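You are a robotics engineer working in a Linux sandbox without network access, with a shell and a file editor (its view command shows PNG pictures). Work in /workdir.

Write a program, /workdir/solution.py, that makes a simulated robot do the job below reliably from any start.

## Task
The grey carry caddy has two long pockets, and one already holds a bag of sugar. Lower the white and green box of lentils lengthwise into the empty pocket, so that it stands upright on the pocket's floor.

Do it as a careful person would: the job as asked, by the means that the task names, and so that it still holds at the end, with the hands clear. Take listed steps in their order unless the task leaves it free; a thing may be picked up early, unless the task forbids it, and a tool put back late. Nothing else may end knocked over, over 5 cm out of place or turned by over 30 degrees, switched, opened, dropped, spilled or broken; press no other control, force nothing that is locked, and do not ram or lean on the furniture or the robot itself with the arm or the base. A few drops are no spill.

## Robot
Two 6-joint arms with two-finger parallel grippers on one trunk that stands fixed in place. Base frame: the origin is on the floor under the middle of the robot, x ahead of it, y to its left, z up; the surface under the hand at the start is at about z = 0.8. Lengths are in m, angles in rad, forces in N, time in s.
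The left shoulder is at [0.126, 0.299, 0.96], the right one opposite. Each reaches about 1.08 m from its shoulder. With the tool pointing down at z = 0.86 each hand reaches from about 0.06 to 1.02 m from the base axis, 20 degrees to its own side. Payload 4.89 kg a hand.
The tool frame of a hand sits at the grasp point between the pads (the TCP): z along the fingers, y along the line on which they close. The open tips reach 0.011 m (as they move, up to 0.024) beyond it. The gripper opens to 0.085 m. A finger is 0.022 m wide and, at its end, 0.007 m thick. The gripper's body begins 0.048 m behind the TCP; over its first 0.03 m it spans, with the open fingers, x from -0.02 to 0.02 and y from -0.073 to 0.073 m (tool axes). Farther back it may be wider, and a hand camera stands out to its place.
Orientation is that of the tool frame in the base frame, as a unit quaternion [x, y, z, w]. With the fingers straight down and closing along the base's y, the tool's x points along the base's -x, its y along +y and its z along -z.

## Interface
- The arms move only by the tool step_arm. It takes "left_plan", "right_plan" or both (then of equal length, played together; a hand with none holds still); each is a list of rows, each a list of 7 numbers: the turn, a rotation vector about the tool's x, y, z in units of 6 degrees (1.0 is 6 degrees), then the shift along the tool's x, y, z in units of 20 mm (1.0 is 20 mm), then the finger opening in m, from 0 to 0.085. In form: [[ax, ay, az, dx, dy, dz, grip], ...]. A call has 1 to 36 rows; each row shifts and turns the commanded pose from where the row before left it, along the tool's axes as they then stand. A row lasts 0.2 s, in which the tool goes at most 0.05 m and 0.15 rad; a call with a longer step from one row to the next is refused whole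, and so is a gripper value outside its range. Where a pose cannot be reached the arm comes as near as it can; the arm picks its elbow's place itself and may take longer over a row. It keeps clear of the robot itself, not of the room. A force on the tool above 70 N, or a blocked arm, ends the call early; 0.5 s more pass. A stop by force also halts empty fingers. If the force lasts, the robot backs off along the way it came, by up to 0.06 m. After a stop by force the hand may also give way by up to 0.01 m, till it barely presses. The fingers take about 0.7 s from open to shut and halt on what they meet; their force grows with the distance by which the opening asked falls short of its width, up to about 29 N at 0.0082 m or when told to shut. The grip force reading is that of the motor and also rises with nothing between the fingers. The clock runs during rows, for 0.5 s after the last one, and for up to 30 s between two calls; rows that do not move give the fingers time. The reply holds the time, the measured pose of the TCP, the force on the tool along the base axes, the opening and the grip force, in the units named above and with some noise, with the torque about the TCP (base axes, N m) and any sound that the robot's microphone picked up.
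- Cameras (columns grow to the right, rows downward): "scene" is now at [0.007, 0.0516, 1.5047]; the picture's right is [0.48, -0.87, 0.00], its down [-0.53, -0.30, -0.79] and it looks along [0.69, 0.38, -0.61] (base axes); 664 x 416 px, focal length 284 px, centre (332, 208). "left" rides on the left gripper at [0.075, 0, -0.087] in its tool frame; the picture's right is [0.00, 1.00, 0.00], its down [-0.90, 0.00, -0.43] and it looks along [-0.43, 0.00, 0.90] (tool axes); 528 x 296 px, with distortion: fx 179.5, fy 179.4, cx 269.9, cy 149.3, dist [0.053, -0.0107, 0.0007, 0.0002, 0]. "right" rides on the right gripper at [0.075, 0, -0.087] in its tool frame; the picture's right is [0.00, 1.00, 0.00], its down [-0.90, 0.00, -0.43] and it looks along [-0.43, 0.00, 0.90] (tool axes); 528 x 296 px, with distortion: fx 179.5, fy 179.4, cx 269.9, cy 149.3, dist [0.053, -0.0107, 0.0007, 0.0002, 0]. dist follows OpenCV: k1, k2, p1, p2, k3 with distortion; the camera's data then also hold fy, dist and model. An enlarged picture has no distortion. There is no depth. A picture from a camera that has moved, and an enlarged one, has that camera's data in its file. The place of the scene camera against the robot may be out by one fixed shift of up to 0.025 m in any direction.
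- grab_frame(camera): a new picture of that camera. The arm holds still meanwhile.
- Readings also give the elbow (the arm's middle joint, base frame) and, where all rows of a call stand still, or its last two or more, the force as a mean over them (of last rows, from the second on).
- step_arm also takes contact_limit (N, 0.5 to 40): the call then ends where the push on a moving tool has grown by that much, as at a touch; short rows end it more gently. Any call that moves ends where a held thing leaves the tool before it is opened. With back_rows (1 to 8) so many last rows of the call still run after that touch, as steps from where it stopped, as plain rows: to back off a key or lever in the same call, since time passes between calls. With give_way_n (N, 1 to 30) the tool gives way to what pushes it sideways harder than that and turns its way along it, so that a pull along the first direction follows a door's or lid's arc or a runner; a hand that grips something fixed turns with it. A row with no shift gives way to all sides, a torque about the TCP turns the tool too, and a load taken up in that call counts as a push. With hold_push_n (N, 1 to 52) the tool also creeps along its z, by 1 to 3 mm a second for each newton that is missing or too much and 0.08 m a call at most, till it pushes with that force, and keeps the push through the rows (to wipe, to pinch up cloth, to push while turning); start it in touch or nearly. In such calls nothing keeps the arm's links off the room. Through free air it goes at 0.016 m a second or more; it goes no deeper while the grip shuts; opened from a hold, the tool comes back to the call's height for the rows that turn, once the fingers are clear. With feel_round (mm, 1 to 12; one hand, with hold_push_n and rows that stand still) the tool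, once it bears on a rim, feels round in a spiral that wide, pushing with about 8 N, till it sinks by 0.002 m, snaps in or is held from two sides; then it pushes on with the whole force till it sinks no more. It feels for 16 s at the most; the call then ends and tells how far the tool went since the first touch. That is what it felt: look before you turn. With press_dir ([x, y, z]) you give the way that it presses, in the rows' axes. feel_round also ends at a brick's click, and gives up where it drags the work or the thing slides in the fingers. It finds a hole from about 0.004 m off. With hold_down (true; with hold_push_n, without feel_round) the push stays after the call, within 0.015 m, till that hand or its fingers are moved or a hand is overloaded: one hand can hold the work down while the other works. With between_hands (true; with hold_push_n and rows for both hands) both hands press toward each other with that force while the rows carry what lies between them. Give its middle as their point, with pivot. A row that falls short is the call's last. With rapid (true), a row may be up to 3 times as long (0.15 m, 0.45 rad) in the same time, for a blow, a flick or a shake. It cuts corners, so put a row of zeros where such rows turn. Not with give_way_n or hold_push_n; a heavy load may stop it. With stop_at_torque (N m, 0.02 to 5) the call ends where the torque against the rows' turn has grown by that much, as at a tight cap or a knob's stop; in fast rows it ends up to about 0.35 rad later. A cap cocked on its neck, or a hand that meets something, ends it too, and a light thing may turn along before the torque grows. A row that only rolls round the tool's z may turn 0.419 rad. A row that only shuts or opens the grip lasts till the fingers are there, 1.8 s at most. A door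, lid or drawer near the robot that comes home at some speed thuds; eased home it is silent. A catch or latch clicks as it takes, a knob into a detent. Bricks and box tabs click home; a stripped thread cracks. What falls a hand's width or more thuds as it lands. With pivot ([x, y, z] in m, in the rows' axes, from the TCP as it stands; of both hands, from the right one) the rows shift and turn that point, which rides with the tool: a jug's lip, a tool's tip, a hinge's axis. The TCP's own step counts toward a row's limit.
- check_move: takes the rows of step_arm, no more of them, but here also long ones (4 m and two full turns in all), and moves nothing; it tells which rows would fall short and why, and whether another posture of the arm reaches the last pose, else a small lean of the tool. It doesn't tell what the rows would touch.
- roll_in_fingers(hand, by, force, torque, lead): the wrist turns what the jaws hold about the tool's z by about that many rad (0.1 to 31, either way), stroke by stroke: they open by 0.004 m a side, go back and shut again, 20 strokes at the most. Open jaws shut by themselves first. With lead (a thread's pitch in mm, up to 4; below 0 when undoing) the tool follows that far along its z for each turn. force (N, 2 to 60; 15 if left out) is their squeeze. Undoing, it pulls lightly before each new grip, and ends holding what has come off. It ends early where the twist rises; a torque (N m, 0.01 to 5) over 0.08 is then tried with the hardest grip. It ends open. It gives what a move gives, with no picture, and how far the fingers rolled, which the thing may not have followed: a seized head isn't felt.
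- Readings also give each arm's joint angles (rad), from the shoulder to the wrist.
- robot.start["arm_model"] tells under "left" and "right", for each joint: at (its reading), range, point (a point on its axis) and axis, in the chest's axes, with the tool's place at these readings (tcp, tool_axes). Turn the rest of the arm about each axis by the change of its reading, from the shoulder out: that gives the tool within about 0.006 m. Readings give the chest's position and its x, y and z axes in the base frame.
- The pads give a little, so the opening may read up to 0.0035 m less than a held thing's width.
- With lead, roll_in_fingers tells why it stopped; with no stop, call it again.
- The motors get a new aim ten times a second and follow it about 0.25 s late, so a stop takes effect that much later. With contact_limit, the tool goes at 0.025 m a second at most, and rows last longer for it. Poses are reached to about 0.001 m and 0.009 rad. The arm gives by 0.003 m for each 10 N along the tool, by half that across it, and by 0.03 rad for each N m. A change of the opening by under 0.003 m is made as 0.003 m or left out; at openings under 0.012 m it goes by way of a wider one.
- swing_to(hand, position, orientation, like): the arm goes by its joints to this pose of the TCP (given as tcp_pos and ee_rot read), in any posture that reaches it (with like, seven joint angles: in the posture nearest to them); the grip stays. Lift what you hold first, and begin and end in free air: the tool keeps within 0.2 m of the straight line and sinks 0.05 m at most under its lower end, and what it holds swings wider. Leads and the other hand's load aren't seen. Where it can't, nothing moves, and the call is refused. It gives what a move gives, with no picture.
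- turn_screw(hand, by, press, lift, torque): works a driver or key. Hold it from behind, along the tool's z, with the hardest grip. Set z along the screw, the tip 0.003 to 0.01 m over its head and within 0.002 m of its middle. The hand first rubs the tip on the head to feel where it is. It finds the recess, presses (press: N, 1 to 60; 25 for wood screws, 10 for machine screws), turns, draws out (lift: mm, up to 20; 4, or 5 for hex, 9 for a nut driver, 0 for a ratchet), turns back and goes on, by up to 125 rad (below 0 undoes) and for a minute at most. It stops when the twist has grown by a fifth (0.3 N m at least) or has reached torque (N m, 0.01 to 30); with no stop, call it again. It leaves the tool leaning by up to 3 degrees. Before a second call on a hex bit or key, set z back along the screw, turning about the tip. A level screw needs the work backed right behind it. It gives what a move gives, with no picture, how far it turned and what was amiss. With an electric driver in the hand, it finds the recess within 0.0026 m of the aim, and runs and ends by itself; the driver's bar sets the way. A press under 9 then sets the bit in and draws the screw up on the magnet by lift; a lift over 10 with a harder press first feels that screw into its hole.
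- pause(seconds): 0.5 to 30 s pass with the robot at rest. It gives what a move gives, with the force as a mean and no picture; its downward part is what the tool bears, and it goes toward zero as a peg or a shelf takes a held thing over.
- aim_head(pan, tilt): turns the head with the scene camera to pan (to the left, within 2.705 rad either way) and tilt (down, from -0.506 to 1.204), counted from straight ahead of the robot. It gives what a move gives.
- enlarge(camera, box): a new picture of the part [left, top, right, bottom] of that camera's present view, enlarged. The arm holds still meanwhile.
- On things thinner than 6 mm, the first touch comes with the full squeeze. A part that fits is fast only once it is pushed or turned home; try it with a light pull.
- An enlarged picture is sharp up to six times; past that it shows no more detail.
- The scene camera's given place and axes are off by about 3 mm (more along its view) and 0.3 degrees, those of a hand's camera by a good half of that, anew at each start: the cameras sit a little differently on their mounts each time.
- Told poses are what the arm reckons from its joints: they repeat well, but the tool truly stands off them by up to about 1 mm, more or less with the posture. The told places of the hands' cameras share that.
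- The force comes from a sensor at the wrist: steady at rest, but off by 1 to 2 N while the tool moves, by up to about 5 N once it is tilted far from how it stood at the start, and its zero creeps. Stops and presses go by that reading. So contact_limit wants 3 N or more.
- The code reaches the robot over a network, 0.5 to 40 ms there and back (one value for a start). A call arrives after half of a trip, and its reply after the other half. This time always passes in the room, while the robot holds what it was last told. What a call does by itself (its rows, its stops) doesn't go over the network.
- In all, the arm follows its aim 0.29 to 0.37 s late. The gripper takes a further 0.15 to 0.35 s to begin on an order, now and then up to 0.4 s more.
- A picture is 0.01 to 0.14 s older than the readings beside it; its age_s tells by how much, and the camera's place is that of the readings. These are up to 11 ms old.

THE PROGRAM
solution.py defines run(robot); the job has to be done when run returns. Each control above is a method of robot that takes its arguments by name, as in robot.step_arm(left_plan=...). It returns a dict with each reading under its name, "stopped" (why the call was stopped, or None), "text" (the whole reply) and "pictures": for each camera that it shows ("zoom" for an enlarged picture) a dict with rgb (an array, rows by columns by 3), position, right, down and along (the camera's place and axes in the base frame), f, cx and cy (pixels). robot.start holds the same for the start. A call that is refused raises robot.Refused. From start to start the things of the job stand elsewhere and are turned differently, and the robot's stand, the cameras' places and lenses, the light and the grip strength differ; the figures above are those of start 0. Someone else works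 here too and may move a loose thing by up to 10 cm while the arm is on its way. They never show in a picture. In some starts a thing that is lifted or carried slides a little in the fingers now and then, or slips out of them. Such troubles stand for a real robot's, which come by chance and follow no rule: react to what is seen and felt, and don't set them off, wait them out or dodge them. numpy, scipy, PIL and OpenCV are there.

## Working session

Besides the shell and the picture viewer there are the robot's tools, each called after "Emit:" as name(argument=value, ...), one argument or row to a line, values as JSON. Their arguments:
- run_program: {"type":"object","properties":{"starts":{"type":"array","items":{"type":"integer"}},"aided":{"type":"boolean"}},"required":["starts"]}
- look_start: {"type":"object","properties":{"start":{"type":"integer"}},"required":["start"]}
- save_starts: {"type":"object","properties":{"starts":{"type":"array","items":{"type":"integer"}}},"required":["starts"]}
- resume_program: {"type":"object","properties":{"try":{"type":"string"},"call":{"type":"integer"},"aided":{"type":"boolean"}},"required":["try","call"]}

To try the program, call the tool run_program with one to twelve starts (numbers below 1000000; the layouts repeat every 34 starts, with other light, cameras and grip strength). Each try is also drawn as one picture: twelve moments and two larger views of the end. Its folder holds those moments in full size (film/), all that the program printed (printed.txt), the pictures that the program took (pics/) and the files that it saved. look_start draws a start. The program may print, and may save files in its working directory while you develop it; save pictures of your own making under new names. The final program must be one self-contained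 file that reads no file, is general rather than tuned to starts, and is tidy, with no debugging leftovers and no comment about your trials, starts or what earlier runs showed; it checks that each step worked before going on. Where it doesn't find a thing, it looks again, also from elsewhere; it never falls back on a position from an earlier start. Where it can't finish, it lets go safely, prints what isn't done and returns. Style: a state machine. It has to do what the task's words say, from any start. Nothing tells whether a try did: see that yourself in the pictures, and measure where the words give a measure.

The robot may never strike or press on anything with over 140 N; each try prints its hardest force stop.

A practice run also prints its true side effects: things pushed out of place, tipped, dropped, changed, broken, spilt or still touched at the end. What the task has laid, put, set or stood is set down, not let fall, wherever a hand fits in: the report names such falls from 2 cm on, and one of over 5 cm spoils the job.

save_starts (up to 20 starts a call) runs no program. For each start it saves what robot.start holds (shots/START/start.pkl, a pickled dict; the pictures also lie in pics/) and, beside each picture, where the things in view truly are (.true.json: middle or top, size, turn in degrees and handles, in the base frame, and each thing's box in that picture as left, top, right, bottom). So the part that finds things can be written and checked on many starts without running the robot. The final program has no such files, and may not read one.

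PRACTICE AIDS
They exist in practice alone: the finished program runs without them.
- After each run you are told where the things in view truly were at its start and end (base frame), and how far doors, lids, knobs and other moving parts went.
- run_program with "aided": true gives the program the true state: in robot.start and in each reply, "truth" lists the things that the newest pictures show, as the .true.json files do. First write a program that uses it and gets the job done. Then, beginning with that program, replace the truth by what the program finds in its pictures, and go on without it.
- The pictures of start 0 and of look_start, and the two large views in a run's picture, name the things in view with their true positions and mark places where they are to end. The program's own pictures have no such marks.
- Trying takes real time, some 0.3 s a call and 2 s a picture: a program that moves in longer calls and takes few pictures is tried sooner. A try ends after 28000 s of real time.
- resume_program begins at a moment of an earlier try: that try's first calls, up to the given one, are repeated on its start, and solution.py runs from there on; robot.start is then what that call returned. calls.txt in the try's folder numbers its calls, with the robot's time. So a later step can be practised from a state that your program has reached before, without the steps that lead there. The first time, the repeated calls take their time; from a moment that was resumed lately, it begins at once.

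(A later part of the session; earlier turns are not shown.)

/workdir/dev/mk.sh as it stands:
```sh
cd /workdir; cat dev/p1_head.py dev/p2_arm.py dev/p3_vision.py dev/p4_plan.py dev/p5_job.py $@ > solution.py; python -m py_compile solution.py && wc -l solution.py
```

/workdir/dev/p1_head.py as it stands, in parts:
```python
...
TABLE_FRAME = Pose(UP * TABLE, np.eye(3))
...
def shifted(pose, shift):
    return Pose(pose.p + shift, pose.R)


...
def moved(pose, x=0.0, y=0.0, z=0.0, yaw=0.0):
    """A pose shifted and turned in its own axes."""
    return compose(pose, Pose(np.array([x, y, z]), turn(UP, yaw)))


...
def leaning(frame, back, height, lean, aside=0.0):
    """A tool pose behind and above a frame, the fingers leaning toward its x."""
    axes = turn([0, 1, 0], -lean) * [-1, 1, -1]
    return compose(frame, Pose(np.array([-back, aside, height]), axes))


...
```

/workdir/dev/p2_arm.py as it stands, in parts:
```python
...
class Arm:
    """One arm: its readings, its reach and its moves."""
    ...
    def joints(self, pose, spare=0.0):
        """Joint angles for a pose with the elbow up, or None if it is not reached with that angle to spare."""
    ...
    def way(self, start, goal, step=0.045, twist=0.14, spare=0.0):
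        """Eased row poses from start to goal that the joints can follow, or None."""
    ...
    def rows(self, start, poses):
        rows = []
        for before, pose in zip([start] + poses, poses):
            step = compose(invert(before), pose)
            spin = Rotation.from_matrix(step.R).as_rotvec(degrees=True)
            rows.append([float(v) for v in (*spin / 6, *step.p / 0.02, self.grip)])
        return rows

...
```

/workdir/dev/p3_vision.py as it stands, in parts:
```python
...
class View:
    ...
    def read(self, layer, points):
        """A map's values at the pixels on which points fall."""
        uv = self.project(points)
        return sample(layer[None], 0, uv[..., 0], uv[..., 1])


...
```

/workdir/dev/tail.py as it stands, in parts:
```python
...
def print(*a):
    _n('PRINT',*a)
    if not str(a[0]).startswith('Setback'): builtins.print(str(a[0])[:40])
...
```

View /workdir/runs/021_start12/film.png

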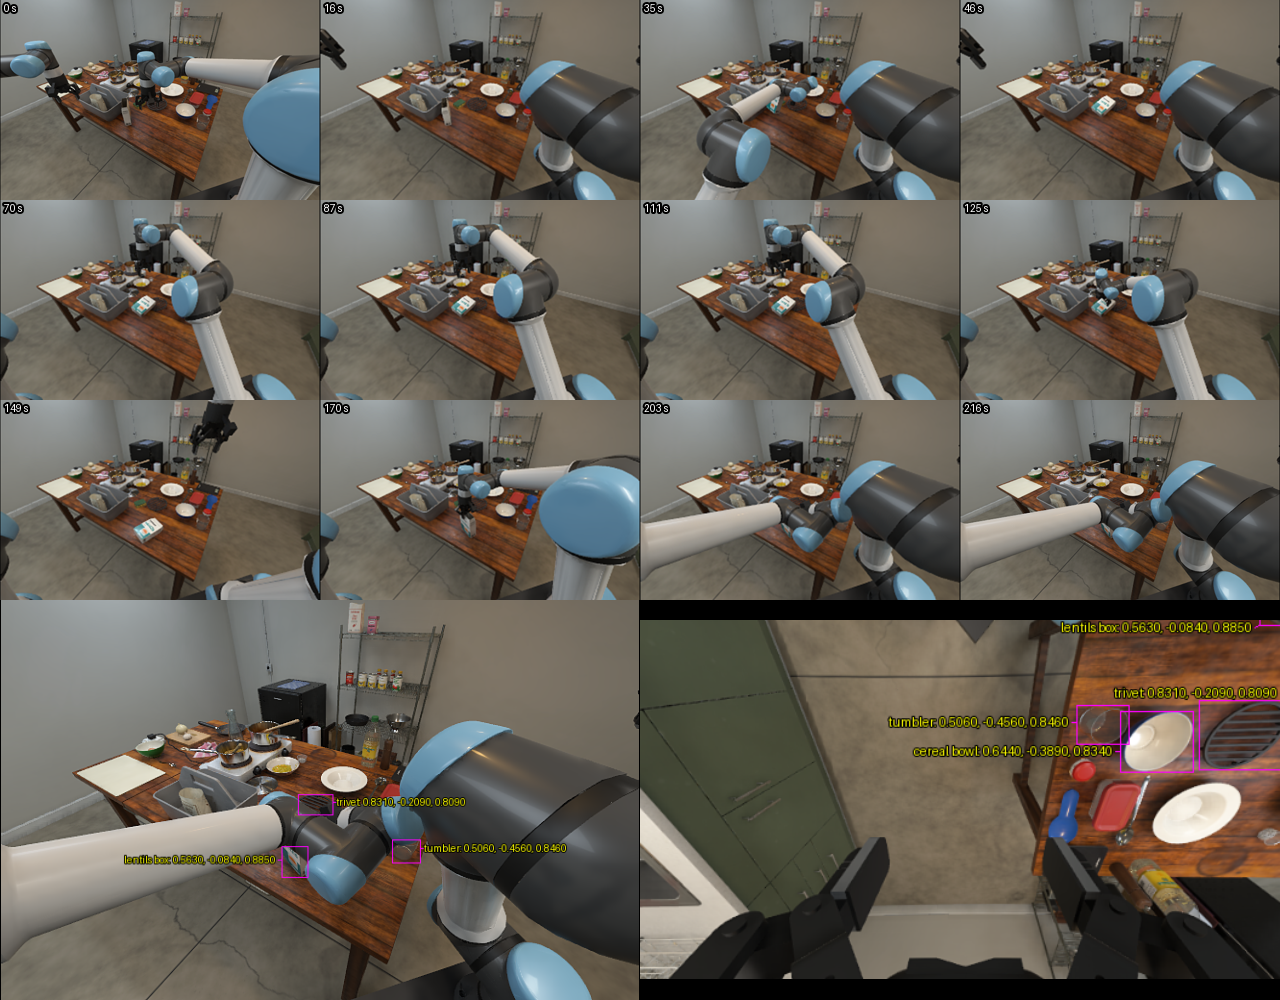

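```bash
cd /workdir && grep -n -E " 19[2-6]\.[0-9] s" runs/021_start12/calls.txt; cat > dev/x5.py <<'E'

def run(robot):
    import pickle
    f=open('notes.txt','w');r=dict(robot.start)
    f.write(str('arm_model' in r)+str({k:v for k,v in r.items() if 'joint' in k or 'elbow' in k or 'tcp' in k})+'\n')
    a=Arm(robot,'left',r)
    for s in ([0,0,.13],[0,.05,.13],[.04,0,.13],[0,.1,.13]):
        g=shifted(a.pose,np.array(s))
        f.write(f'{s} {a.joints(g)} '+robot.check_move(left_plan=a.rows(a.pose,[g]))['text'][:330]+'\n')
E
sh dev/mk.sh dev/x5.py
```

```text
81:81 192.3 s step_arm
82:82 192.3 s grab_frame
83:83 194.5 s step_arm
84:84 194.5 s grab_frame
85:85 195.9 s step_arm
86:86 196.7 s step_arm
1186 solution.py
```

Emit:
resume_program(
  try="021_start12",
  call=84,
)

```text
start 12: the program ran to its end; ended at 195 s after 4 calls; force stops 0; side effects: none; picture: runs/022_start12/film.png
truly, at the start (base frame, m): lentils box middle [0.711, 0.048, 0.885], turned -1.0 degrees; bag of sugar middle [0.871, 0.261, 0.873], turned -135.0 degrees; carry caddy middle [0.912, 0.219, 0.905], turned -135.0 degrees; cereal bowl middle [0.644, -0.389, 0.834], turned -135.0 degrees; trivet middle [0.831, -0.208, 0.809], turned -135.0 degrees; sponge middle [0.863, -0.056, 0.816]; cutlery drawer middle [0.715, -0.078, 0.685], slid to 0.0 (shut 0.0, open 0.33); tumbler middle [0.506, -0.456, 0.846], turned -135.0 degrees
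truly, at the end (base frame, m): lentils box middle [0.563, -0.084, 0.885], turned 24.0 degrees; cereal bowl middle [0.644, -0.389, 0.834], turned -135.0 degrees; tumbler middle [0.506, -0.456, 0.846], turned -135.0 degrees; cutlery drawer middle [0.715, -0.078, 0.685], slid to 0.0 (shut 0.0, open 0.33); trivet middle [0.831, -0.209, 0.809], turned -135.0 degrees
truly, parts that move: cutlery drawer slides from 0 (shut) to 330 (open) mm: 0 at the start, 0 to 0 on the way, 0 at the end; small plate knob turns from 0 (shut) to -250 (open) degrees: -0 at the start, -0 to -0 on the way, -0 at the end; kitchen timer dial turns from 0 (shut) to 355 (open) degrees: 0 at the start, 0 to 0 on the way, 0 at the end
```

```bash
cd /workdir && cat runs/022*/notes.txt; sh dev/mk.sh dev/tail.py
```

```text
True{'left_tcp_pos': [0.4598, -0.1296, 1.0043], 'left_joint angles': [1.016, 0.518, 0.0, 1.536, 2.185, 2.435, 1.4], 'left_elbow': [0.1649, 0.237, 1.3291], 'right_tcp_pos': [0.2396, -0.66, 1.3516], 'right_joint angles': [-1.449, -0.419, 0.0, 1.346, 1.009, 1.51, -0.644], 'right_elbow': [0.046, -0.2479, 1.348]}
[0, 0, 0.13] [1.01523971 0.4178024  1.33594436 1.88643844 2.4333014  1.39910956] left hand would fall short: row 1 (row 1: the arm would meet the other arm; short by 0.08 m and 0.0 rad; no clear posture reaches the last pose from here; it does with the tool turned by [-0.122, 0.244, 0.0] rad about the base axes)
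[0, 0.05, 0.13] [0.97215535 0.31092621 1.49774623 1.99071613 2.42654618 1.33394908] left hand would fall short: row 1 (row 1: the arm would meet the other arm; short by 0.071 m and 0.0 rad; no clear posture reaches the last pose from here; it does with the tool turned by [-0.157, -0.07, -0.192] rad about the base axes)
[0.04, 0, 0.13] [0.96491926 0.45890473 1.29034697 1.93947367 2.42520706 1.32311155] left hand would fall short: row 1 (row 1: the arm would meet the other arm; short by 0.057 m and 0.0 rad; no clear posture reaches the last pose from here; it does with the tool turned by [-0.157, -0.07, -0.192] rad about the base axes)
[0, 0.1, 0.13] [0.92230373 0.20926641 1.64307744 2.08997133 2.41615607 1.26001534] every row is in reach
1230 solution.py
```

```bash
cd /workdir && sed -n '/-----/,/tip_up/p' runs/021_start1/notes.txt | grep -E "plan|>> survey|fit box B"| cut -c1-130 | grep -A1 -E "plan|survey" | grep -v -e "--" | head -24; cat > dev/t17.py <<'E'
import sys,pickle
exec(''.join(open(f'dev/{p}').read() for p in ('p1_head.py','p2_arm.py','p3_vision.py','p4_plan.py')))
st=pickle.load(open('shots/1/start.pkl','rb'))
for n in('left','right'):
    a=Arm(None,n,st)
    for x,y,z in((.24,.66,.55),(.24,.76,.66),(.24,.78,.68),(.26,.80,.66),(.24,.82,.64)):
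        p=leaning(moved(TABLE_FRAME,x,a.side*y,yaw=a.side*.8),0,z,.1);q=a.joints(p,.1)
        print(n,x,y,z,q if q is None else q.round(2),bool(a.way(leaning(TABLE_FRAME,-.47,.55,.15,a.side*.33),p)))
E
python dev/t17.py
```

```text
>> survey 44.6 None
   fit box B (0.5315,-0.1997,0.8000,22.0) 1.18
   plan left lean 90 (0.6103,-0.1678,0.8225,-90.0) rest (0.5984,-0.2050,0.8000,22.0) caddy None
   fit box B (0.5297,-0.1975,0.8000,22.0) 0.61
>> survey 94.6 left op 0.0852
   fit box B (0.5791,-0.2050,0.8000,21.0) 1.19
   plan left lean 90 (0.6585,-0.1745,0.8225,-90.0) rest (0.6244,-0.1555,0.8000,21.0) caddy None
   fit box B (0.5768,-0.2033,0.8000,20.6) 0.61
>> survey 132.0 left op 0.0852
   fit box B (0.5424,-0.1568,0.8000,19.2) 1.2
   plan left lean 90 (0.6227,-0.1289,0.8225,-90.0) rest (0.5905,-0.2036,0.8000,19.2) caddy None
   fit box B (0.5404,-0.1562,0.8000,19.2) 0.6
>> survey 169.1 left op 0.0852
   fit box B (0.5626,-0.1735,0.8000,19.7) 1.18
   plan left lean 90 (0.6426,-0.1449,0.8225,-90.0) rest (0.6110,-0.2199,0.8000,19.7) caddy None
   fit box B (0.5591,-0.1727,0.8000,19.7) 0.59
>> survey 206.0 left op 0.0852
   fit box B (0.5875,-0.1958,0.8000,20.6) 1.17
   plan right lean 50 (0.6671,-0.1659,0.8225,-90.0) rest (0.5875,-0.1958,0.8000,-69.4) caddy None
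   fit box B (0.5880,-0.1940,0.8000,19.7) 0.67
left 0.24 0.66 0.55 [-1.45 -0.42  1.35  1.01  1.51 -0.64] True
left 0.24 0.76 0.66 [-1.48 -0.01  0.68  0.74  1.51 -0.68] True
left 0.24 0.78 0.68 [-1.49  0.11  0.46  0.65  1.51 -0.69] True
left 0.26 0.8 0.66 [-1.44  0.1   0.55  0.74  1.51 -0.64] True
left 0.24 0.82 0.64 [-1.5   0.07  0.67  0.82  1.51 -0.69] True
right 0.24 0.66 0.55 [-1.45 -0.42  1.35  1.01  1.51 -0.64] True
right 0.24 0.76 0.66 [-1.48 -0.01  0.68  0.74  1.51 -0.68] True
right 0.24 0.78 0.68 [-1.49  0.1   0.46  0.65  1.51 -0.68] True
right 0.26 0.8 0.66 [-1.44  0.1   0.55  0.74  1.51 -0.64] True
right 0.24 0.82 0.64 [-1.5   0.07  0.67  0.82  1.51 -0.69] True
```

```bash
cd /workdir; ls; ls dev; wc -l dev/p*.py; cat dev/mk.sh; cat dev/p1_head.py dev/p2_arm.py
```

```text
__pycache__
dev
ov.py
pics
runs
shots
solution.py
start0
aid_job.py
base.py
data.py
ex1.py
ex2.py
ex3.py
face.py
kin.py
layouts.pkl
lib.py
mk.sh
p1_head.py
p2_arm.py
p3_vision.py
p4_plan.py
p5_job.py
sub.py
sum.py
t1.py
t10.py
t11.py
t12.py
t13.py
t14.py
t15.py
t16.py
t17.py
t2.py
t3.py
t4.py
t5.py
t6.py
t7.py
t8.py
t9.py
tail.py
tri.py
tri2.py
x1.py
x2.py
x3.py
x3cfg.py
x4.py
x5.py
  119 dev/p1_head.py
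  151 dev/p2_arm.py
  385 dev/p3_vision.py
  164 dev/p4_plan.py
  358 dev/p5_job.py
 1177 total
cd /workdir; cat dev/p1_head.py dev/p2_arm.py dev/p3_vision.py dev/p4_plan.py dev/p5_job.py $@ > solution.py; python -m py_compile solution.py && wc -l solution.py
"""Stand the box of lentils in the empty pocket of the carry caddy.

The hand cameras find box and caddy by fitting models of them to the pictures.
One hand takes the box by an upper corner, leaning along its length. That
lengthens the arm's reach and keeps the hand clear of the caddy's handle.
Lengths are in m and angles in rad; a pose is a pair (position, axes).
"""
from collections import namedtuple
from functools import partial
from itertools import product

import cv2
import numpy as np
from scipy.ndimage import uniform_filter1d
from scipy.spatial.transform import Rotation

UP = np.array([0.0, 0.0, 1.0])
TABLE = 0.8

# The box, from the middle of its foot: x along its width, y across, z up.
BOX_X, BOX_Y = 0.055, 0.0225
SHOULDER, BOX_TOP = 0.149, 0.170
MOUTH_X, MOUTH_Y = 0.0515, 0.018

# The caddy, from the middle of its foot: x along the pockets, y across, z up.
RIM_X, RIM_Y, RIM_Z = 0.182, 0.131, 0.119
FOOT_X, FOOT_Y, FLOOR_Z = 0.163, 0.109, 0.004
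HANDLE_X, HANDLE_Y, HANDLE_Z = 0.096, 0.006, 0.204
PLATE_X, PLATE_Z = 0.171, 0.110
SPOT_X, SPOT_Y = 0.085, 0.070

# The hand.
OPEN, SHUT, HELD_WIDTH = 0.085, 0.0, 0.0473
CAMERA = np.array([0.075, 0.0, -0.087])
GRIP_DEPTH, GRIP_Z, LONGEST_SLIDE = 0.030, 0.139, 0.055
TRAVEL_Z = TABLE + 0.33

Pose = namedtuple("Pose", "p R")
TABLE_FRAME = Pose(UP * TABLE, np.eye(3))


class Trouble(Exception):
    """A step did not go as it should."""


class NoWay(Trouble):
    """The arm cannot get to where a step needs it."""


# ---------------------------------------------------------------- geometry

def heading(yaw):
    return np.array([np.cos(yaw), np.sin(yaw), 0.0])


def turn(axis, angle):
    return Rotation.from_rotvec(np.multiply.outer(angle, axis)).as_matrix()


def wrap(angle, period=2 * np.pi):
    return (angle + period / 2) % period - period / 2


def yaw_of(vector):
    return np.arctan2(vector[1], vector[0])


def compose(a, b):
    return Pose(a.p + a.R @ b.p, a.R @ b.R)


def invert(a):
    return Pose(-a.R.T @ a.p, a.R.T)


def placed(pose, points):
    return np.asarray(points) @ pose.R.T + pose.p


def shifted(pose, shift):
    return Pose(pose.p + shift, pose.R)


def at_height(pose, z):
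    return shifted(pose, UP * (z - pose.p[2]))


def moved(pose, x=0.0, y=0.0, z=0.0, yaw=0.0):
    """A pose shifted and turned in its own axes."""
    return compose(pose, Pose(np.array([x, y, z]), turn(UP, yaw)))


def reversed_end(pose):
    """The same box or caddy, reckoned from its other end."""
    return Pose(pose.p, pose.R * [-1, -1, 1])


def leaning(frame, back, height, lean, aside=0.0):
    """A tool pose behind and above a frame, the fingers leaning toward its x."""
    axes = turn([0, 1, 0], -lean) * [-1, 1, -1]
    return compose(frame, Pose(np.array([-back, aside, height]), axes))


def between(a, b, shares, long_way=False):
    """Poses on the straight way from a to b."""
    spin = Rotation.from_matrix(a.R.T @ b.R).as_rotvec()
    if long_way:
        spin = spin * (1 - 2 * np.pi / max(np.linalg.norm(spin), 1e-6))
    return [Pose(a.p + s * (b.p - a.p), a.R @ turn(spin, s)) for s in shares]


def distance(a, b):
    return np.linalg.norm(a.p - b.p)


def angle_between(a, b):
    return Rotation.from_matrix(a.R.T @ b.R).magnitude()


# -------------------------------------------------------------------- arms

class Arm:
    """One arm: its readings, its reach and its moves."""

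    def __init__(self, robot, name, readings):
        self.robot, self.name, self.readings = robot, name, readings
        self.side = 1 if name == "left" else -1
        self.grip = OPEN
        model = readings["arm_model"][name]
        points, axes = np.array(model["point"]), np.array(model["axis"])
        self.base = points[0] + readings["chest position"]
        self.upper = np.linalg.norm(np.cross(points[3] - points[1], axes[1]))
        self.fore = np.linalg.norm(np.cross(points[4] - points[3], axes[1]))
        self.offset = (points[5] - points[0]) @ axes[1]
        self.wrist = abs((points[6] - points[5]) @ axes[5])
        self.hand = (model["tcp"] - points[5]) @ np.array(model["tool_axes"])[2]
        self.range = np.delete(model["range"], 2, axis=0)

    def reading(self, what):
        return np.array(self.readings[f"{self.name}_{what}"])

    @property
    def pose(self):
        return Pose(self.reading("tcp_pos"), Rotation.from_quat(self.reading("ee_rot")).as_matrix())

    @property
    def opening(self):
        return float(self.reading("opening"))

    def joints(self, pose, spare=0.0):
        """Joint angles for a pose with the elbow up, or None if it is not reached with that angle to spare."""
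        wrist = pose.p - self.hand * pose.R[:, 2]
        centre = wrist - self.base
        radius = np.hypot(centre[0], centre[1])
        from_other_arm = np.hypot(*(wrist - self.base * [1, -1, 1])[:2])
        if min(radius - 0.19, np.hypot(*wrist[:2]) - 0.2, from_other_arm - 0.27) < 0.3 * spare:
            return None
        swing = yaw_of(centre) - np.arcsin(self.offset / radius)
        axes = turn(UP, -swing) @ pose.R * [-1, 1, -1]
        pitch = np.arctan2(axes[0, 2], axes[2, 2])
        sway = -np.arcsin(np.clip(axes[1, 2], -1, 1))
        roll = np.arctan2(axes[1, 0], axes[1, 1])
        out = centre @ heading(swing) - self.wrist * np.cos(pitch)
        up = centre[2] + self.wrist * np.sin(pitch)
        a, b = self.upper, self.fore
        elbow = np.arccos(np.clip((out ** 2 + up ** 2 - a * a - b * b) / (2 * a * b), -1, 1))
        shoulder = np.arctan2(out, up) - np.arctan2(b * np.sin(elbow), a + b * np.cos(elbow))
        q = np.array([-self.side * swing, shoulder, elbow, shoulder + elbow - pitch,
                      np.pi / 2 + self.side * sway, self.side * roll])
        room = min((q - self.range[:, 0]).min() - 0.02, (self.range[:, 1] - q).min() - 0.02,
                   (elbow - 0.2) / 2, 2.75 - elbow, 1.35 - abs(sway))
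        return q if room > spare else None

    def way(self, start, goal, step=0.045, twist=0.14, spare=0.0):
        """Eased row poses from start to goal that the joints can follow, or None."""
        angle = angle_between(start, goal)
        for long_way in (False, True):
            span = max(distance(start, goal) / step,
                       (2 * np.pi - angle if long_way else angle) / twist)
            pace = np.ones(int(np.ceil(span)) + 2)
            pace[[0, -1]] = 0.5
            poses = between(start, goal, np.cumsum(pace) / pace.sum(), long_way)
            joints = [self.joints(pose, spare) for pose in poses]
            if all(q is not None for q in joints) and np.abs(np.diff(joints, axis=0)).max() < 1:
                return poses
            if angle < 1:
                break
        return None

    def can_follow(self, route, spare=0.1):
        return (all(self.joints(pose, spare) is not None for pose in route)
                and all(self.way(a, b, spare=spare) for a, b in zip(route, route[1:])))

    def rows(self, start, poses):
        rows = []
        for before, pose in zip([start] + poses, poses):
            step = compose(invert(before), pose)
            spin = Rotation.from_matrix(step.R).as_rotvec(degrees=True)
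            rows.append([float(v) for v in (*spin / 6, *step.p / 0.02, self.grip)])
        return rows

    def call(self, control, **arguments):
        try:
            reply = getattr(self.robot, control)(**arguments)
        except self.robot.Refused as refusal:
            raise NoWay(str(refusal)) from refusal
        self.readings.update(reply)
        return reply

    def follow(self, poses, **options):
        """Play row poses. Returns why the arm stopped early, or None."""
        rows = self.rows(self.pose, poses)
        for first in range(0, len(rows), 36):
            reply = self.call("step_arm", **{self.name + "_plan": rows[first:first + 36]}, **options)
            if reply["stopped"]:
                return reply["stopped"]
        return None

    def try_move(self, goal, step=0.045, twist=0.14, **options):
        """Go straight to a pose. Returns why the arm stopped early, or None."""
        poses = self.way(self.pose, goal, step, twist)
        if poses is None:
            raise NoWay(f"the {self.name} arm has no straight way to {goal.p.round(3)}")
        return self.follow(poses, **options)

    def move(self, goal, **options):
        """Go straight to a pose and make sure of having arrived."""
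        for _ in range(2):
            stopped = self.try_move(goal, **options)
            if stopped:
                raise Trouble(stopped)
            if distance(self.pose, goal) < 0.003 and angle_between(self.pose, goal) < 0.03:
                return
        raise NoWay(f"the {self.name} hand fell short of {goal.p.round(3)}")

    def rise(self):
        """Go up to the travelling height, as steeply as the arm's reach allows."""
        lack = TRAVEL_Z - self.pose.p[2]
        if lack > 0.01:
            outward = heading(yaw_of(self.pose.p - self.base))
            goals = [shifted(self.pose, UP * lack + outward * out) for out in (0, -0.04, 0.04, -0.1, 0.1)]
            ways = filter(None, (self.way(self.pose, goal) for goal in goals))
            stopped = self.follow(next(ways, between(self.pose, goals[0], np.linspace(0, 1, 12))))
            if stopped or self.pose.p[2] < TRAVEL_Z - 0.03:
                raise Trouble(stopped or f"the {self.name} hand cannot rise")

    def travel(self, goal):
        """Take the empty hand to a pose, passing above the things on the table."""
        self.rise()
        above = shifted(goal, UP * max(0.0, TRAVEL_Z - goal.p[2]))
        if self.way(self.pose, above) is None:
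            like = self.joints(above)
            if like is None:
                raise NoWay(f"the {self.name} arm does not reach {above.p.round(3)}")
            self.call("swing_to", hand=self.name, position=above.p.tolist(),
                      orientation=Rotation.from_matrix(above.R).as_quat().tolist(),
                      like=np.insert(like, 2, 0.0).tolist())
        self.move(above)
        if above.p[2] > goal.p[2]:
            self.move(goal)

        self.grip = opening
        self.follow([self.pose] * 2)

    def view(self):
        picture = self.call("grab_frame", camera=self.name)["pictures"][self.name]
        return View(picture, [placed(self.pose, part) for part in gripper_parts(self.opening)])
```

```bash
cd /workdir; cat dev/p3_vision.py
```

```text
# ------------------------------------------------------------------ vision

WHITE, GREEN, DARK, GREY, WOOD = range(5)
BINS = 8
EDGE_FLOOR = (0.45, 0.33, 0.22)

Fit = namedtuple("Fit", "pose score")


def ramp(value, zero, one):
    return np.clip((value - zero) / (one - zero), 0, 1)


def sample(maps, layer, u, v):
    """Bilinear look-up in a stack of maps."""
    _, height, width = maps.shape
    u, v = np.clip(u, 0, width - 1.001), np.clip(v, 0, height - 1.001)
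    col, row = u.astype(np.int32), v.astype(np.int32)
    a, b = u - col, v - row
    flat, at = maps.ravel(), (layer * height + row) * width + col
    return ((flat[at] * (1 - a) + flat[at + 1] * a) * (1 - b)
            + (flat[at + width] * (1 - a) + flat[at + width + 1] * a) * b)


def block(xs, ys, zs):
    return np.array([[x, y, z] for x in xs for y in ys for z in zs])


def gripper_parts(opening):
    """Convex pieces that cover the gripper, in the tool's axes."""
    parts = [block((-0.038, 0.038), (-0.04, 0.04), (-0.075, -0.06))]
    for side in (-1, 1):
        inner = side * opening / 2
        tip = 0.025 - 1.8 * opening ** 2
        parts.append(block((-0.012, 0.012), (inner - side * 0.001, inner + side * 0.012), (tip - 0.04, tip)))
        parts.append(np.vstack([
            block((-0.02, 0.02), (inner - side * 0.002, inner + side * 0.032), [tip - 0.044]),
            block((-0.014, 0.014), [inner + side * 0.012], [tip - 0.028]),
            block((-0.02, 0.02), (side * 0.005, side * 0.07), [-0.08])]))
    return parts


class View:
    """A picture made ready for fitting: maps of colours and of oriented edges."""

    def __init__(self, picture, hidden=()):
        self.origin = np.array(picture["position"], float)
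        self.axes = np.array([picture["right"], picture["down"], picture["along"]], float)
        self.f, self.cx, self.cy = picture["f"], picture["cx"] - 0.5, picture["cy"] - 0.5
        rgb = np.asarray(picture["rgb"], np.float32)
        seen = np.ones(rgb.shape[:2], np.float32)
        if "dist" in picture:
            lens = np.array([[self.f, 0, self.cx], [0, picture["fy"], self.cy], [0, 0, 1]])
            plain = np.array([[self.f, 0, self.cx], [0, self.f, self.cy], [0, 0, 1]])
            maps = cv2.initUndistortRectifyMap(lens, np.array(picture["dist"], float), None, plain,
                                               seen.shape[::-1], cv2.CV_32FC1)
            rgb = cv2.remap(rgb, *maps, cv2.INTER_LINEAR, borderMode=cv2.BORDER_REPLICATE)
            seen = cv2.remap(seen, *maps, cv2.INTER_NEAREST)
        for part in hidden:
            cv2.fillConvexPoly(seen, self.hull(part), 0)
        self.seen = cv2.erode(seen, np.ones((5, 5)), borderValue=0)

        log = np.log(cv2.GaussianBlur(rgb, (0, 0), 0.8) + 8)
        self.light, red, self.yellow = log.mean(2), log[..., 0] - log[..., 1], log[..., 1] - log[..., 2]
        level = self.light - np.median(self.light[self.seen > 0])
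        neutral = ramp(red, 0.36, 0.2) * ramp(red, -0.3, -0.15) * ramp(np.abs(self.yellow - 0.05), 0.32, 0.18)
        colours = [neutral * ramp(level, -0.2, 0.35),
                   ramp(red, -0.1, -0.3) * ramp(np.abs(self.yellow - 0.04), 0.36, 0.2),
                   ramp(level, 0.3, -0.3) * ramp(red, 0.42, 0.28),
                   neutral * ramp(level, -1.1, -0.7) * ramp(level, 1.0, 0.7),
                   ramp(red, 0.15, 0.3) * ramp(self.yellow, 0.02, 0.15)]
        self.colours = np.array([(2 * c - 1) * self.seen for c in colours], np.float32)

        channels = np.dstack([self.light, 1.5 * red, self.yellow])
        gx, gy = (cv2.Sobel(channels, cv2.CV_32F, *order, scale=1 / 8) for order in ((1, 0), (0, 1)))
        across = np.array([np.linalg.norm(gx * np.cos(a) + gy * np.sin(a), axis=2)
                           for a in np.arange(BINS) * np.pi / BINS], np.float32)
        peak = cv2.dilate(across.max(0), np.ones((5, 5)))
        edges = np.maximum(across - np.roll(across, BINS // 2, 0), 0) / (peak + 0.03) * self.seen
        self.edges = []
        for size, floor in zip((5, 3, 1), EDGE_FLOOR):
            wide = [cv2.GaussianBlur(cv2.dilate(e, np.ones((size, size))), (0, 0), 0.3 + 0.3 * size) for e in edges]
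            self.edges.append((np.array(wide) - floor) * self.seen)

    def project(self, points):
        local = (np.asarray(points) - self.origin) @ self.axes.T
        return local[..., :2] / np.maximum(local[..., 2:], 1e-3) * self.f + (self.cx, self.cy)

    def hull(self, points):
        ahead = points[(points - self.origin) @ self.axes[2] > 0.005]
        return cv2.convexHull(self.project(ahead).round().astype(np.int32))

    def cover(self, points):
        """Let what lies behind a held thing agree mildly with any fit."""
        behind = cv2.fillConvexPoly(np.zeros(self.seen.shape, np.uint8), self.hull(points), 1) > 0
        self.colours[:, behind] = 0.5
        for edges in self.edges:
            edges[:, behind] = 0.1

    def read(self, layer, points):
        """A map's values at the pixels on which points fall."""
        uv = self.project(points)
        return sample(layer[None], 0, uv[..., 0], uv[..., 1])


class Shape:
    """Sample points on a thing's edges and coloured faces, with the sides they are seen from."""

    def __init__(self, spacing):
        self.spacing, self.lines, self.spots = spacing, [], []

    def shares(self, a, b):
        count = max(1, round(np.linalg.norm(np.subtract(b, a)) / self.spacing))
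        return (np.arange(count) + 0.5) / count

    def line(self, a, b, one=UP, other=UP, crease=1.0):
        """An edge between two faces. It counts by crease where both of them are seen."""
        a, run = np.array(a, float), np.subtract(b, a)
        shares, length = self.shares(a, b), np.linalg.norm(run)
        self.lines += [(*a + s * run, *run / length, *one, *other, crease, length / len(shares)) for s in shares]

    def patch(self, corner, first, second, normal, colour, weight=1.0):
        """A parallelogram of one colour, given by a corner and its two neighbours."""
        corner = np.array(corner, float)
        u, v = first - corner, second - corner
        points = [corner + s * u + t * v for s in self.shares(corner, first) for t in self.shares(corner, second)]
        area = weight * np.linalg.norm(np.cross(u, v)) / len(points)
        self.spots += [(*point, *normal, colour, area) for point in points]

    def shell(self, rings):
        """The edges of an open-topped body, from its outlines at rising heights."""
        rings = np.array(rings, float)
        onward = np.roll(rings, -1, axis=1)
        walls = np.cross(onward[:-1] - rings[:-1], rings[1:] - rings[:-1])
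        walls /= np.linalg.norm(walls, axis=2, keepdims=True)
        for k in range(rings.shape[1]):
            self.line(rings[0, k], onward[0, k], walls[0, k], -UP, 0.5)
            self.line(rings[-1, k], onward[-1, k], walls[-1, k], UP, 1.0)
            for j in range(len(walls)):
                self.line(rings[j, k], rings[j + 1, k], walls[j, k], walls[j, k - 1], 0.0)
                if j:
                    self.line(rings[j, k], onward[j, k], walls[j, k], walls[j - 1, k], 0.0)

    def finish(self, above=-1.0):
        self.lines, self.spots = (np.array([row for row in rows if row[2] > above], np.float32)
                                  for rows in (self.lines, self.spots))
        return self

    def score(self, view, places, axes, level):
        """How well each of many poses agrees with a view; what is not seen counts nothing."""
        rotation = (view.axes @ axes).astype(np.float32)
        shift = ((places - view.origin) @ view.axes.T).astype(np.float32)[:, :, None]
        eye = np.einsum("kij,ki->kj", axes, view.origin - places).astype(np.float32)

        def image(points):
            local = rotation @ points.T + shift
            depth = np.maximum(local[:, 2], 0.01)
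            return local[:, 0] / depth, local[:, 1] / depth, depth

        def facing(points, normals):
            return eye @ normals.T - (points * normals).sum(1)

        def pixel(x, y):
            return x * view.f + view.cx, y * view.f + view.cy

        points, runs = self.lines[:, :3], self.lines[:, 3:6]
        x, y, depth = image(points)
        run = rotation @ runs.T
        dx, dy = run[:, 0] - x * run[:, 2], run[:, 1] - y * run[:, 2]
        bins = np.round(np.arctan2(dx, -dy) * (BINS / np.pi)).astype(np.int32) % BINS
        one, other = facing(points, self.lines[:, 6:9]) > 0, facing(points, self.lines[:, 9:12]) > 0
        weight = ((one ^ other) + (one & other) * self.lines[:, 12]) * self.lines[:, 13]
        weight *= np.hypot(dx, dy) / np.hypot(1, np.hypot(x, y))
        edges = (weight * sample(view.edges[level], bins, *pixel(x, y))).sum(1) / (weight.sum(1) + 1e-9)

        points = self.spots[:, :3]
        x, y, depth = image(points)
        weight = np.maximum(facing(points, self.spots[:, 3:6]), 0) * self.spots[:, 7]
        colours = weight * sample(view.colours, self.spots[:, 6].astype(np.int32), *pixel(x, y))
        return edges + 0.3 * colours.sum(1) / (weight.sum(1) + 1e-9)

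    def scores(self, views, places, axes, level):
        return np.concatenate([
            sum(self.score(view, places[k:k + 2000], axes[k:k + 2000], level) for view in views)
            for k in range(0, len(places), 2000)])


def outline(x, y, z, radius=0.0):
    """A level rectangle, counter-clockwise, with its corners rounded."""
    angles = np.linspace(0, np.pi / 2, 3) if radius else [0.0]
    return [(sx * (x - radius), sy * (y - radius), z) + radius * heading(a + k * np.pi / 2)
            for k, (sx, sy) in enumerate(((1, 1), (-1, 1), (-1, -1), (1, -1))) for a in angles]


def box_shape(spacing, above=-1.0):
    shape = Shape(spacing)
    shape.shell([outline(BOX_X, BOX_Y, 0), outline(BOX_X + 0.001, BOX_Y + 0.001, SHOULDER / 2),
                 outline(BOX_X, BOX_Y, SHOULDER), outline(MOUTH_X, MOUTH_Y, BOX_TOP)])
    for s in (-1, 1):
        y, x, front, side = -s * BOX_Y, s * BOX_X, (0, -s, 0), (s, 0, 0)
        shape.line((-x, y, 0.066), (-s * 0.014, y, 0.066), front, front)
        shape.patch((-s * 0.051, y, 0.006), (-s * 0.019, y, 0.006), (-s * 0.051, y, 0.06), front, GREEN, 3)
        shape.patch((-0.051, y, 0.072), (0.051, y, 0.072), (-0.051, y, 0.162), front, WHITE)
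        shape.patch((x, -0.018, 0.02), (x, 0.018, 0.02), (x, -0.018, 0.162), side, WHITE)
    shape.patch((-0.046, -0.012, BOX_TOP), (0.046, -0.012, BOX_TOP), (-0.046, 0.012, BOX_TOP), UP, DARK)
    return shape.finish(above)


def caddy_shape(spacing):
    shape = Shape(spacing)
    shape.shell([outline(FOOT_X, FOOT_Y, 0, 0.028), outline(RIM_X - 0.005, RIM_Y - 0.005, RIM_Z - 0.01, 0.034)])
    shape.lines = [line for line in shape.lines if line[2] < RIM_Z - 0.011]
    for inset in (0, 0.008):
        rim = outline(RIM_X - inset, RIM_Y - inset, RIM_Z, 0.032 - inset)
        for a, b in zip(rim, rim[1:] + rim[:1]):
            shape.line(a, b, crease=0.7 if inset else 1.0)
    for s in (-1, 1):
        y = s * HANDLE_Y
        ridge = [(-PLATE_X, y, PLATE_Z), (-HANDLE_X, y, HANDLE_Z), (HANDLE_X, y, HANDLE_Z), (PLATE_X, y, PLATE_Z)]
        for a, b in zip(ridge, ridge[1:]):
            shape.line(a, b, crease=0.6)
        shape.patch((s * 0.168, -0.1, 0.015), (s * 0.168, 0.1, 0.015), (s * 0.168, -0.1, 0.1), (s, 0, 0), GREY)
        shape.patch((-0.15, s * 0.118, 0.015), (0.15, s * 0.118, 0.015), (-0.15, s * 0.118, 0.1), (0, s, 0), GREY)
    shape.patch((-0.165, -0.115, RIM_Z), (0.165, -0.115, RIM_Z), (-0.165, 0.115, RIM_Z), UP, GREY)
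    return shape.finish()


# A stance is a way to rest on a level surface: the thing's pose over the middle
# of its footprint, and the turn after which it looks the same again.
Stance = namedtuple("Stance", "rest period")
Thing = namedtuple("Thing", "rough fine step twist")

UPRIGHT = Stance(Pose(np.zeros(3), np.eye(3)), np.pi)
ON_ITS_BACK = Stance(Pose(np.array([BOX_TOP / 2, 0, BOX_Y]), np.array([[0, 0, -1.0], [-1, 0, 0], [0, 1, 0]])), 2 * np.pi)
ON_ITS_SIDE = Stance(Pose(np.array([BOX_TOP / 2, 0, BOX_X]), np.array([[0, 0, -1.0], [0, -1, 0], [-1, 0, 0]])), 2 * np.pi)
BOX = Thing(box_shape(0.04), box_shape(0.01), 0.014, np.pi / 12)
BOX_OVER_RIM = Thing(box_shape(0.025, RIM_Z), box_shape(0.01, RIM_Z), 0.01, np.pi / 12)
CADDY = Thing(caddy_shape(0.07), caddy_shape(0.018), 0.018, np.pi / 24)


def resting(stance, plans, height):
    """Places and axes of a thing for rows of (x, y, yaw)."""
    spin = turn(UP, plans[:, 2])
    return np.column_stack([plans[:, :2], np.full(len(plans), height)]) + spin @ stance.rest.p, spin @ stance.rest.R


def climb(rate, start, steps, rounds):
    """Pattern search for the best rated vector near start."""
    best, steps = np.array(start, float), np.array(steps, float)
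    around = np.array(np.meshgrid(*[(0, -1, 1)] * len(best))).reshape(len(best), -1).T
    for _ in range(rounds):
        for _ in range(6):
            rated = rate(best + around * steps)
            best = best + around[rated.argmax()] * steps
            if rated.argmax() == 0:
                break
        steps /= 2
    return best, float(rated.max())


def refine(thing, stance, views, plan, height=TABLE, rough=True):
    """The best fit near (x, y, yaw). Its pose is the frame of the thing's footprint."""
    steps = np.array([thing.step, thing.step, thing.twist])
    for level, share, rounds in ((0, 0.5, 1), (1, 0.25, 1), (2, 0.12, 3))[0 if rough else 1:]:
        plan, score = climb(lambda plans: thing.fine.scores(views, *resting(stance, plans, height), level),
                            plan, steps * share, rounds)
    return Fit(Pose(np.array([*plan[:2], height]), turn(UP, plan[2])), score)


def search(thing, stance, views, low, high, height=TABLE, step=None, keep=6):
    """The best fit within a rectangle of the table, in any turn."""
    step = step or thing.step
    plans = block(np.arange(low[0], high[0], step), np.arange(low[1], high[1], step),
                  np.arange(0, stance.period - 1e-6, thing.twist))
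    for shape, count in ((thing.rough, 1500), (thing.fine, 300)):
        plans = plans[np.argsort(-shape.scores(views, *resting(stance, plans, height), 0))[:count]]
    fits = []
    while len(plans) and len(fits) < keep:
        fits.append(refine(thing, stance, views, plans[0], height))
        apart = np.linalg.norm(plans[:, :2] - plans[0, :2], axis=1) > 2.1 * step
        plans = plans[apart | (np.abs(wrap(plans[:, 2] - plans[0, 2], stance.period)) > 1.5 * thing.twist)]
    return max(fits, key=lambda fit: fit.score)


def search_near(thing, stance, views, pose, reach=0.12, height=TABLE):
    """The best fit near a pose, reckoned from the same end as that pose."""
    fit = search(thing, stance, views, pose.p - reach, pose.p + reach, height, 0.6 * thing.step)
    if stance.period < 2 * np.pi and fit.pose.R[:, 0] @ pose.R[:, 0] < 0:
        return Fit(reversed_end(fit.pose), fit.score)
    return fit


def still_at(stance, view, footprint):
    """Whether a view shows the box in its place rather than anywhere else nearby."""
    there = refine(BOX, stance, [view], [*footprint.p[:2], yaw_of(footprint.R[:, 0])], rough=False)
    best = search_near(BOX, stance, [view], footprint)
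    return distance(there.pose, footprint) < 0.012 and there.score > max(0.1, best.score - 0.08)


def as_it_rests(views, box):
    """The box's pose, corrected if it rests on something other than the bare table."""
    middle = UP * BOX_TOP / 2

    def poses(changes):
        axes = Rotation.from_rotvec(changes[:, 3:]).as_matrix() @ box.R
        return placed(box, middle) + changes[:, :3] - axes @ middle, axes

    def best(free):
        change, sizes = np.zeros(6), np.array([1, 1, free, 12 * free, 12 * free, 12])
        for level, step, rounds in ((0, 0.006, 1), (1, 0.003, 1), (2, 0.0015, 2)):
            change, score = climb(lambda changes: BOX.fine.scores(views, *poses(changes), level),
                                  change, step * sizes, rounds)
        places, axes = poses(change[None])
        return Fit(Pose(places[0], axes[0]), score)

    flat, propped = best(False), best(True)
    return propped.pose if propped.score > flat.score + 0.2 else box


def empty_side(view, caddy):
    """The direction from the handle to the empty pocket: the bag is yellower than the caddy."""
    inside = block(np.linspace(-0.12, 0.12, 25), np.linspace(0.035, 0.09, 8), [RIM_Z / 2])
    left, right = (np.median(view.read(view.yellow, placed(caddy, inside * [1, s, 1]))) for s in (1, -1))
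    return np.sign(right - left) * caddy.R[:, 1] if abs(right - left) > 0.03 else None


class TableMap:
    """Where the table's wooden top is bare, and where things other than the box stand on it."""
    CORNER, CELL, CELLS = np.array([0.0, -1.0, TABLE]), 0.01, (130, 200, 1)

    def __init__(self, views, footprint):
        cells = self.CORNER + self.CELL * np.indices(self.CELLS)[..., 0].transpose(1, 2, 0)
        wood = np.any([view.read(view.colours[WOOD], cells) > 0.5 for view in views], axis=0)
        under_box = (np.abs(placed(invert(footprint), cells)[..., :2]) < (0.11, 0.08)).all(axis=2)
        bare = cv2.morphologyEx(np.uint8(wood | under_box), cv2.MORPH_OPEN, np.ones((5, 5)))
        top = cv2.fillConvexPoly(np.zeros_like(bare), cv2.convexHull(cv2.findNonZero(bare)), 1)
        self.layers = np.array([bare, top > bare], float)

    def shares(self, points):
        """The shares of the points that lie on bare table and under things."""
        row, col, _ = ((points - self.CORNER) / self.CELL).T
        return [sample(self.layers, layer, col, row).mean() for layer in (0, 1)]


class Label:
    """The print on the held box's narrow side, which shows how the box has slid in the fingers.

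    A slide is (along the box, up, pitch about the grasp point); a hold is the tool's pose on the box.
    """
    COLUMNS = 9
    POINTS = block([-BOX_X], np.linspace(-0.016, 0.016, COLUMNS), np.arange(0.004, 0.146, 0.0015))
    BLURS = (2.5, 0.8)

    def __init__(self, view, tool, hold):
        self.hold = hold
        self.first = {blur: self.marks(view, tool, np.zeros((1, 3)), blur) for blur in self.BLURS}

    def poses(self, slides):
        spin = turn([0, 1, 0], slides[:, 2])
        return self.hold.p + slides[:, [0, 0, 1]] * [1, 0, 1] - spin @ self.hold.p, spin

    def marks(self, view, tool, slides, blur):
        """The print's light and dark bands for each slide, and where they are seen."""
        places, spin = self.poses(slides)
        points = placed(compose(tool, invert(self.hold)), self.POINTS @ spin.transpose(0, 2, 1) + places[:, None])
        points = points.reshape(len(slides), self.COLUMNS, -1, 3)
        light = view.read(cv2.GaussianBlur(view.light, (0, 0), blur), points)
        seen = uniform_filter1d(view.read(view.seen, points), 7) > 0.99
        return ((light - uniform_filter1d(light, 7)) * seen).reshape(len(slides), -1), seen.reshape(len(slides), -1)

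    def agreement(self, view, tool, blur, slides):
        (now, seen), (then, was_seen) = self.marks(view, tool, slides, blur), self.first[blur]
        sizes = np.linalg.norm(now * was_seen, axis=1) * np.linalg.norm(then * seen, axis=1)
        return now @ then[0] / (sizes + 1e-6) * np.sqrt((seen & was_seen).sum(1) / max(was_seen.sum(), 1))

    def follow(self, view, tool):
        """The present hold, or None if the print is not recognised."""
        rough, fine = (partial(self.agreement, view, tool, blur) for blur in self.BLURS)
        steps = np.array([0.004, 0.002, 0.04])
        slides = block(np.arange(-3, 6), np.arange(-15, 4), np.arange(-5, 6)) * steps
        slide, score = max((climb(fine, climb(rough, start, steps / 2, 2)[0], steps / 4, 2)
                            for start in slides[np.argsort(-rough(slides))[:3]]), key=lambda found: found[1])
        places, spin = self.poses(slide[None])
        return compose(invert(Pose(places[0], spin[0])), self.hold) if score > 0.6 else None
```

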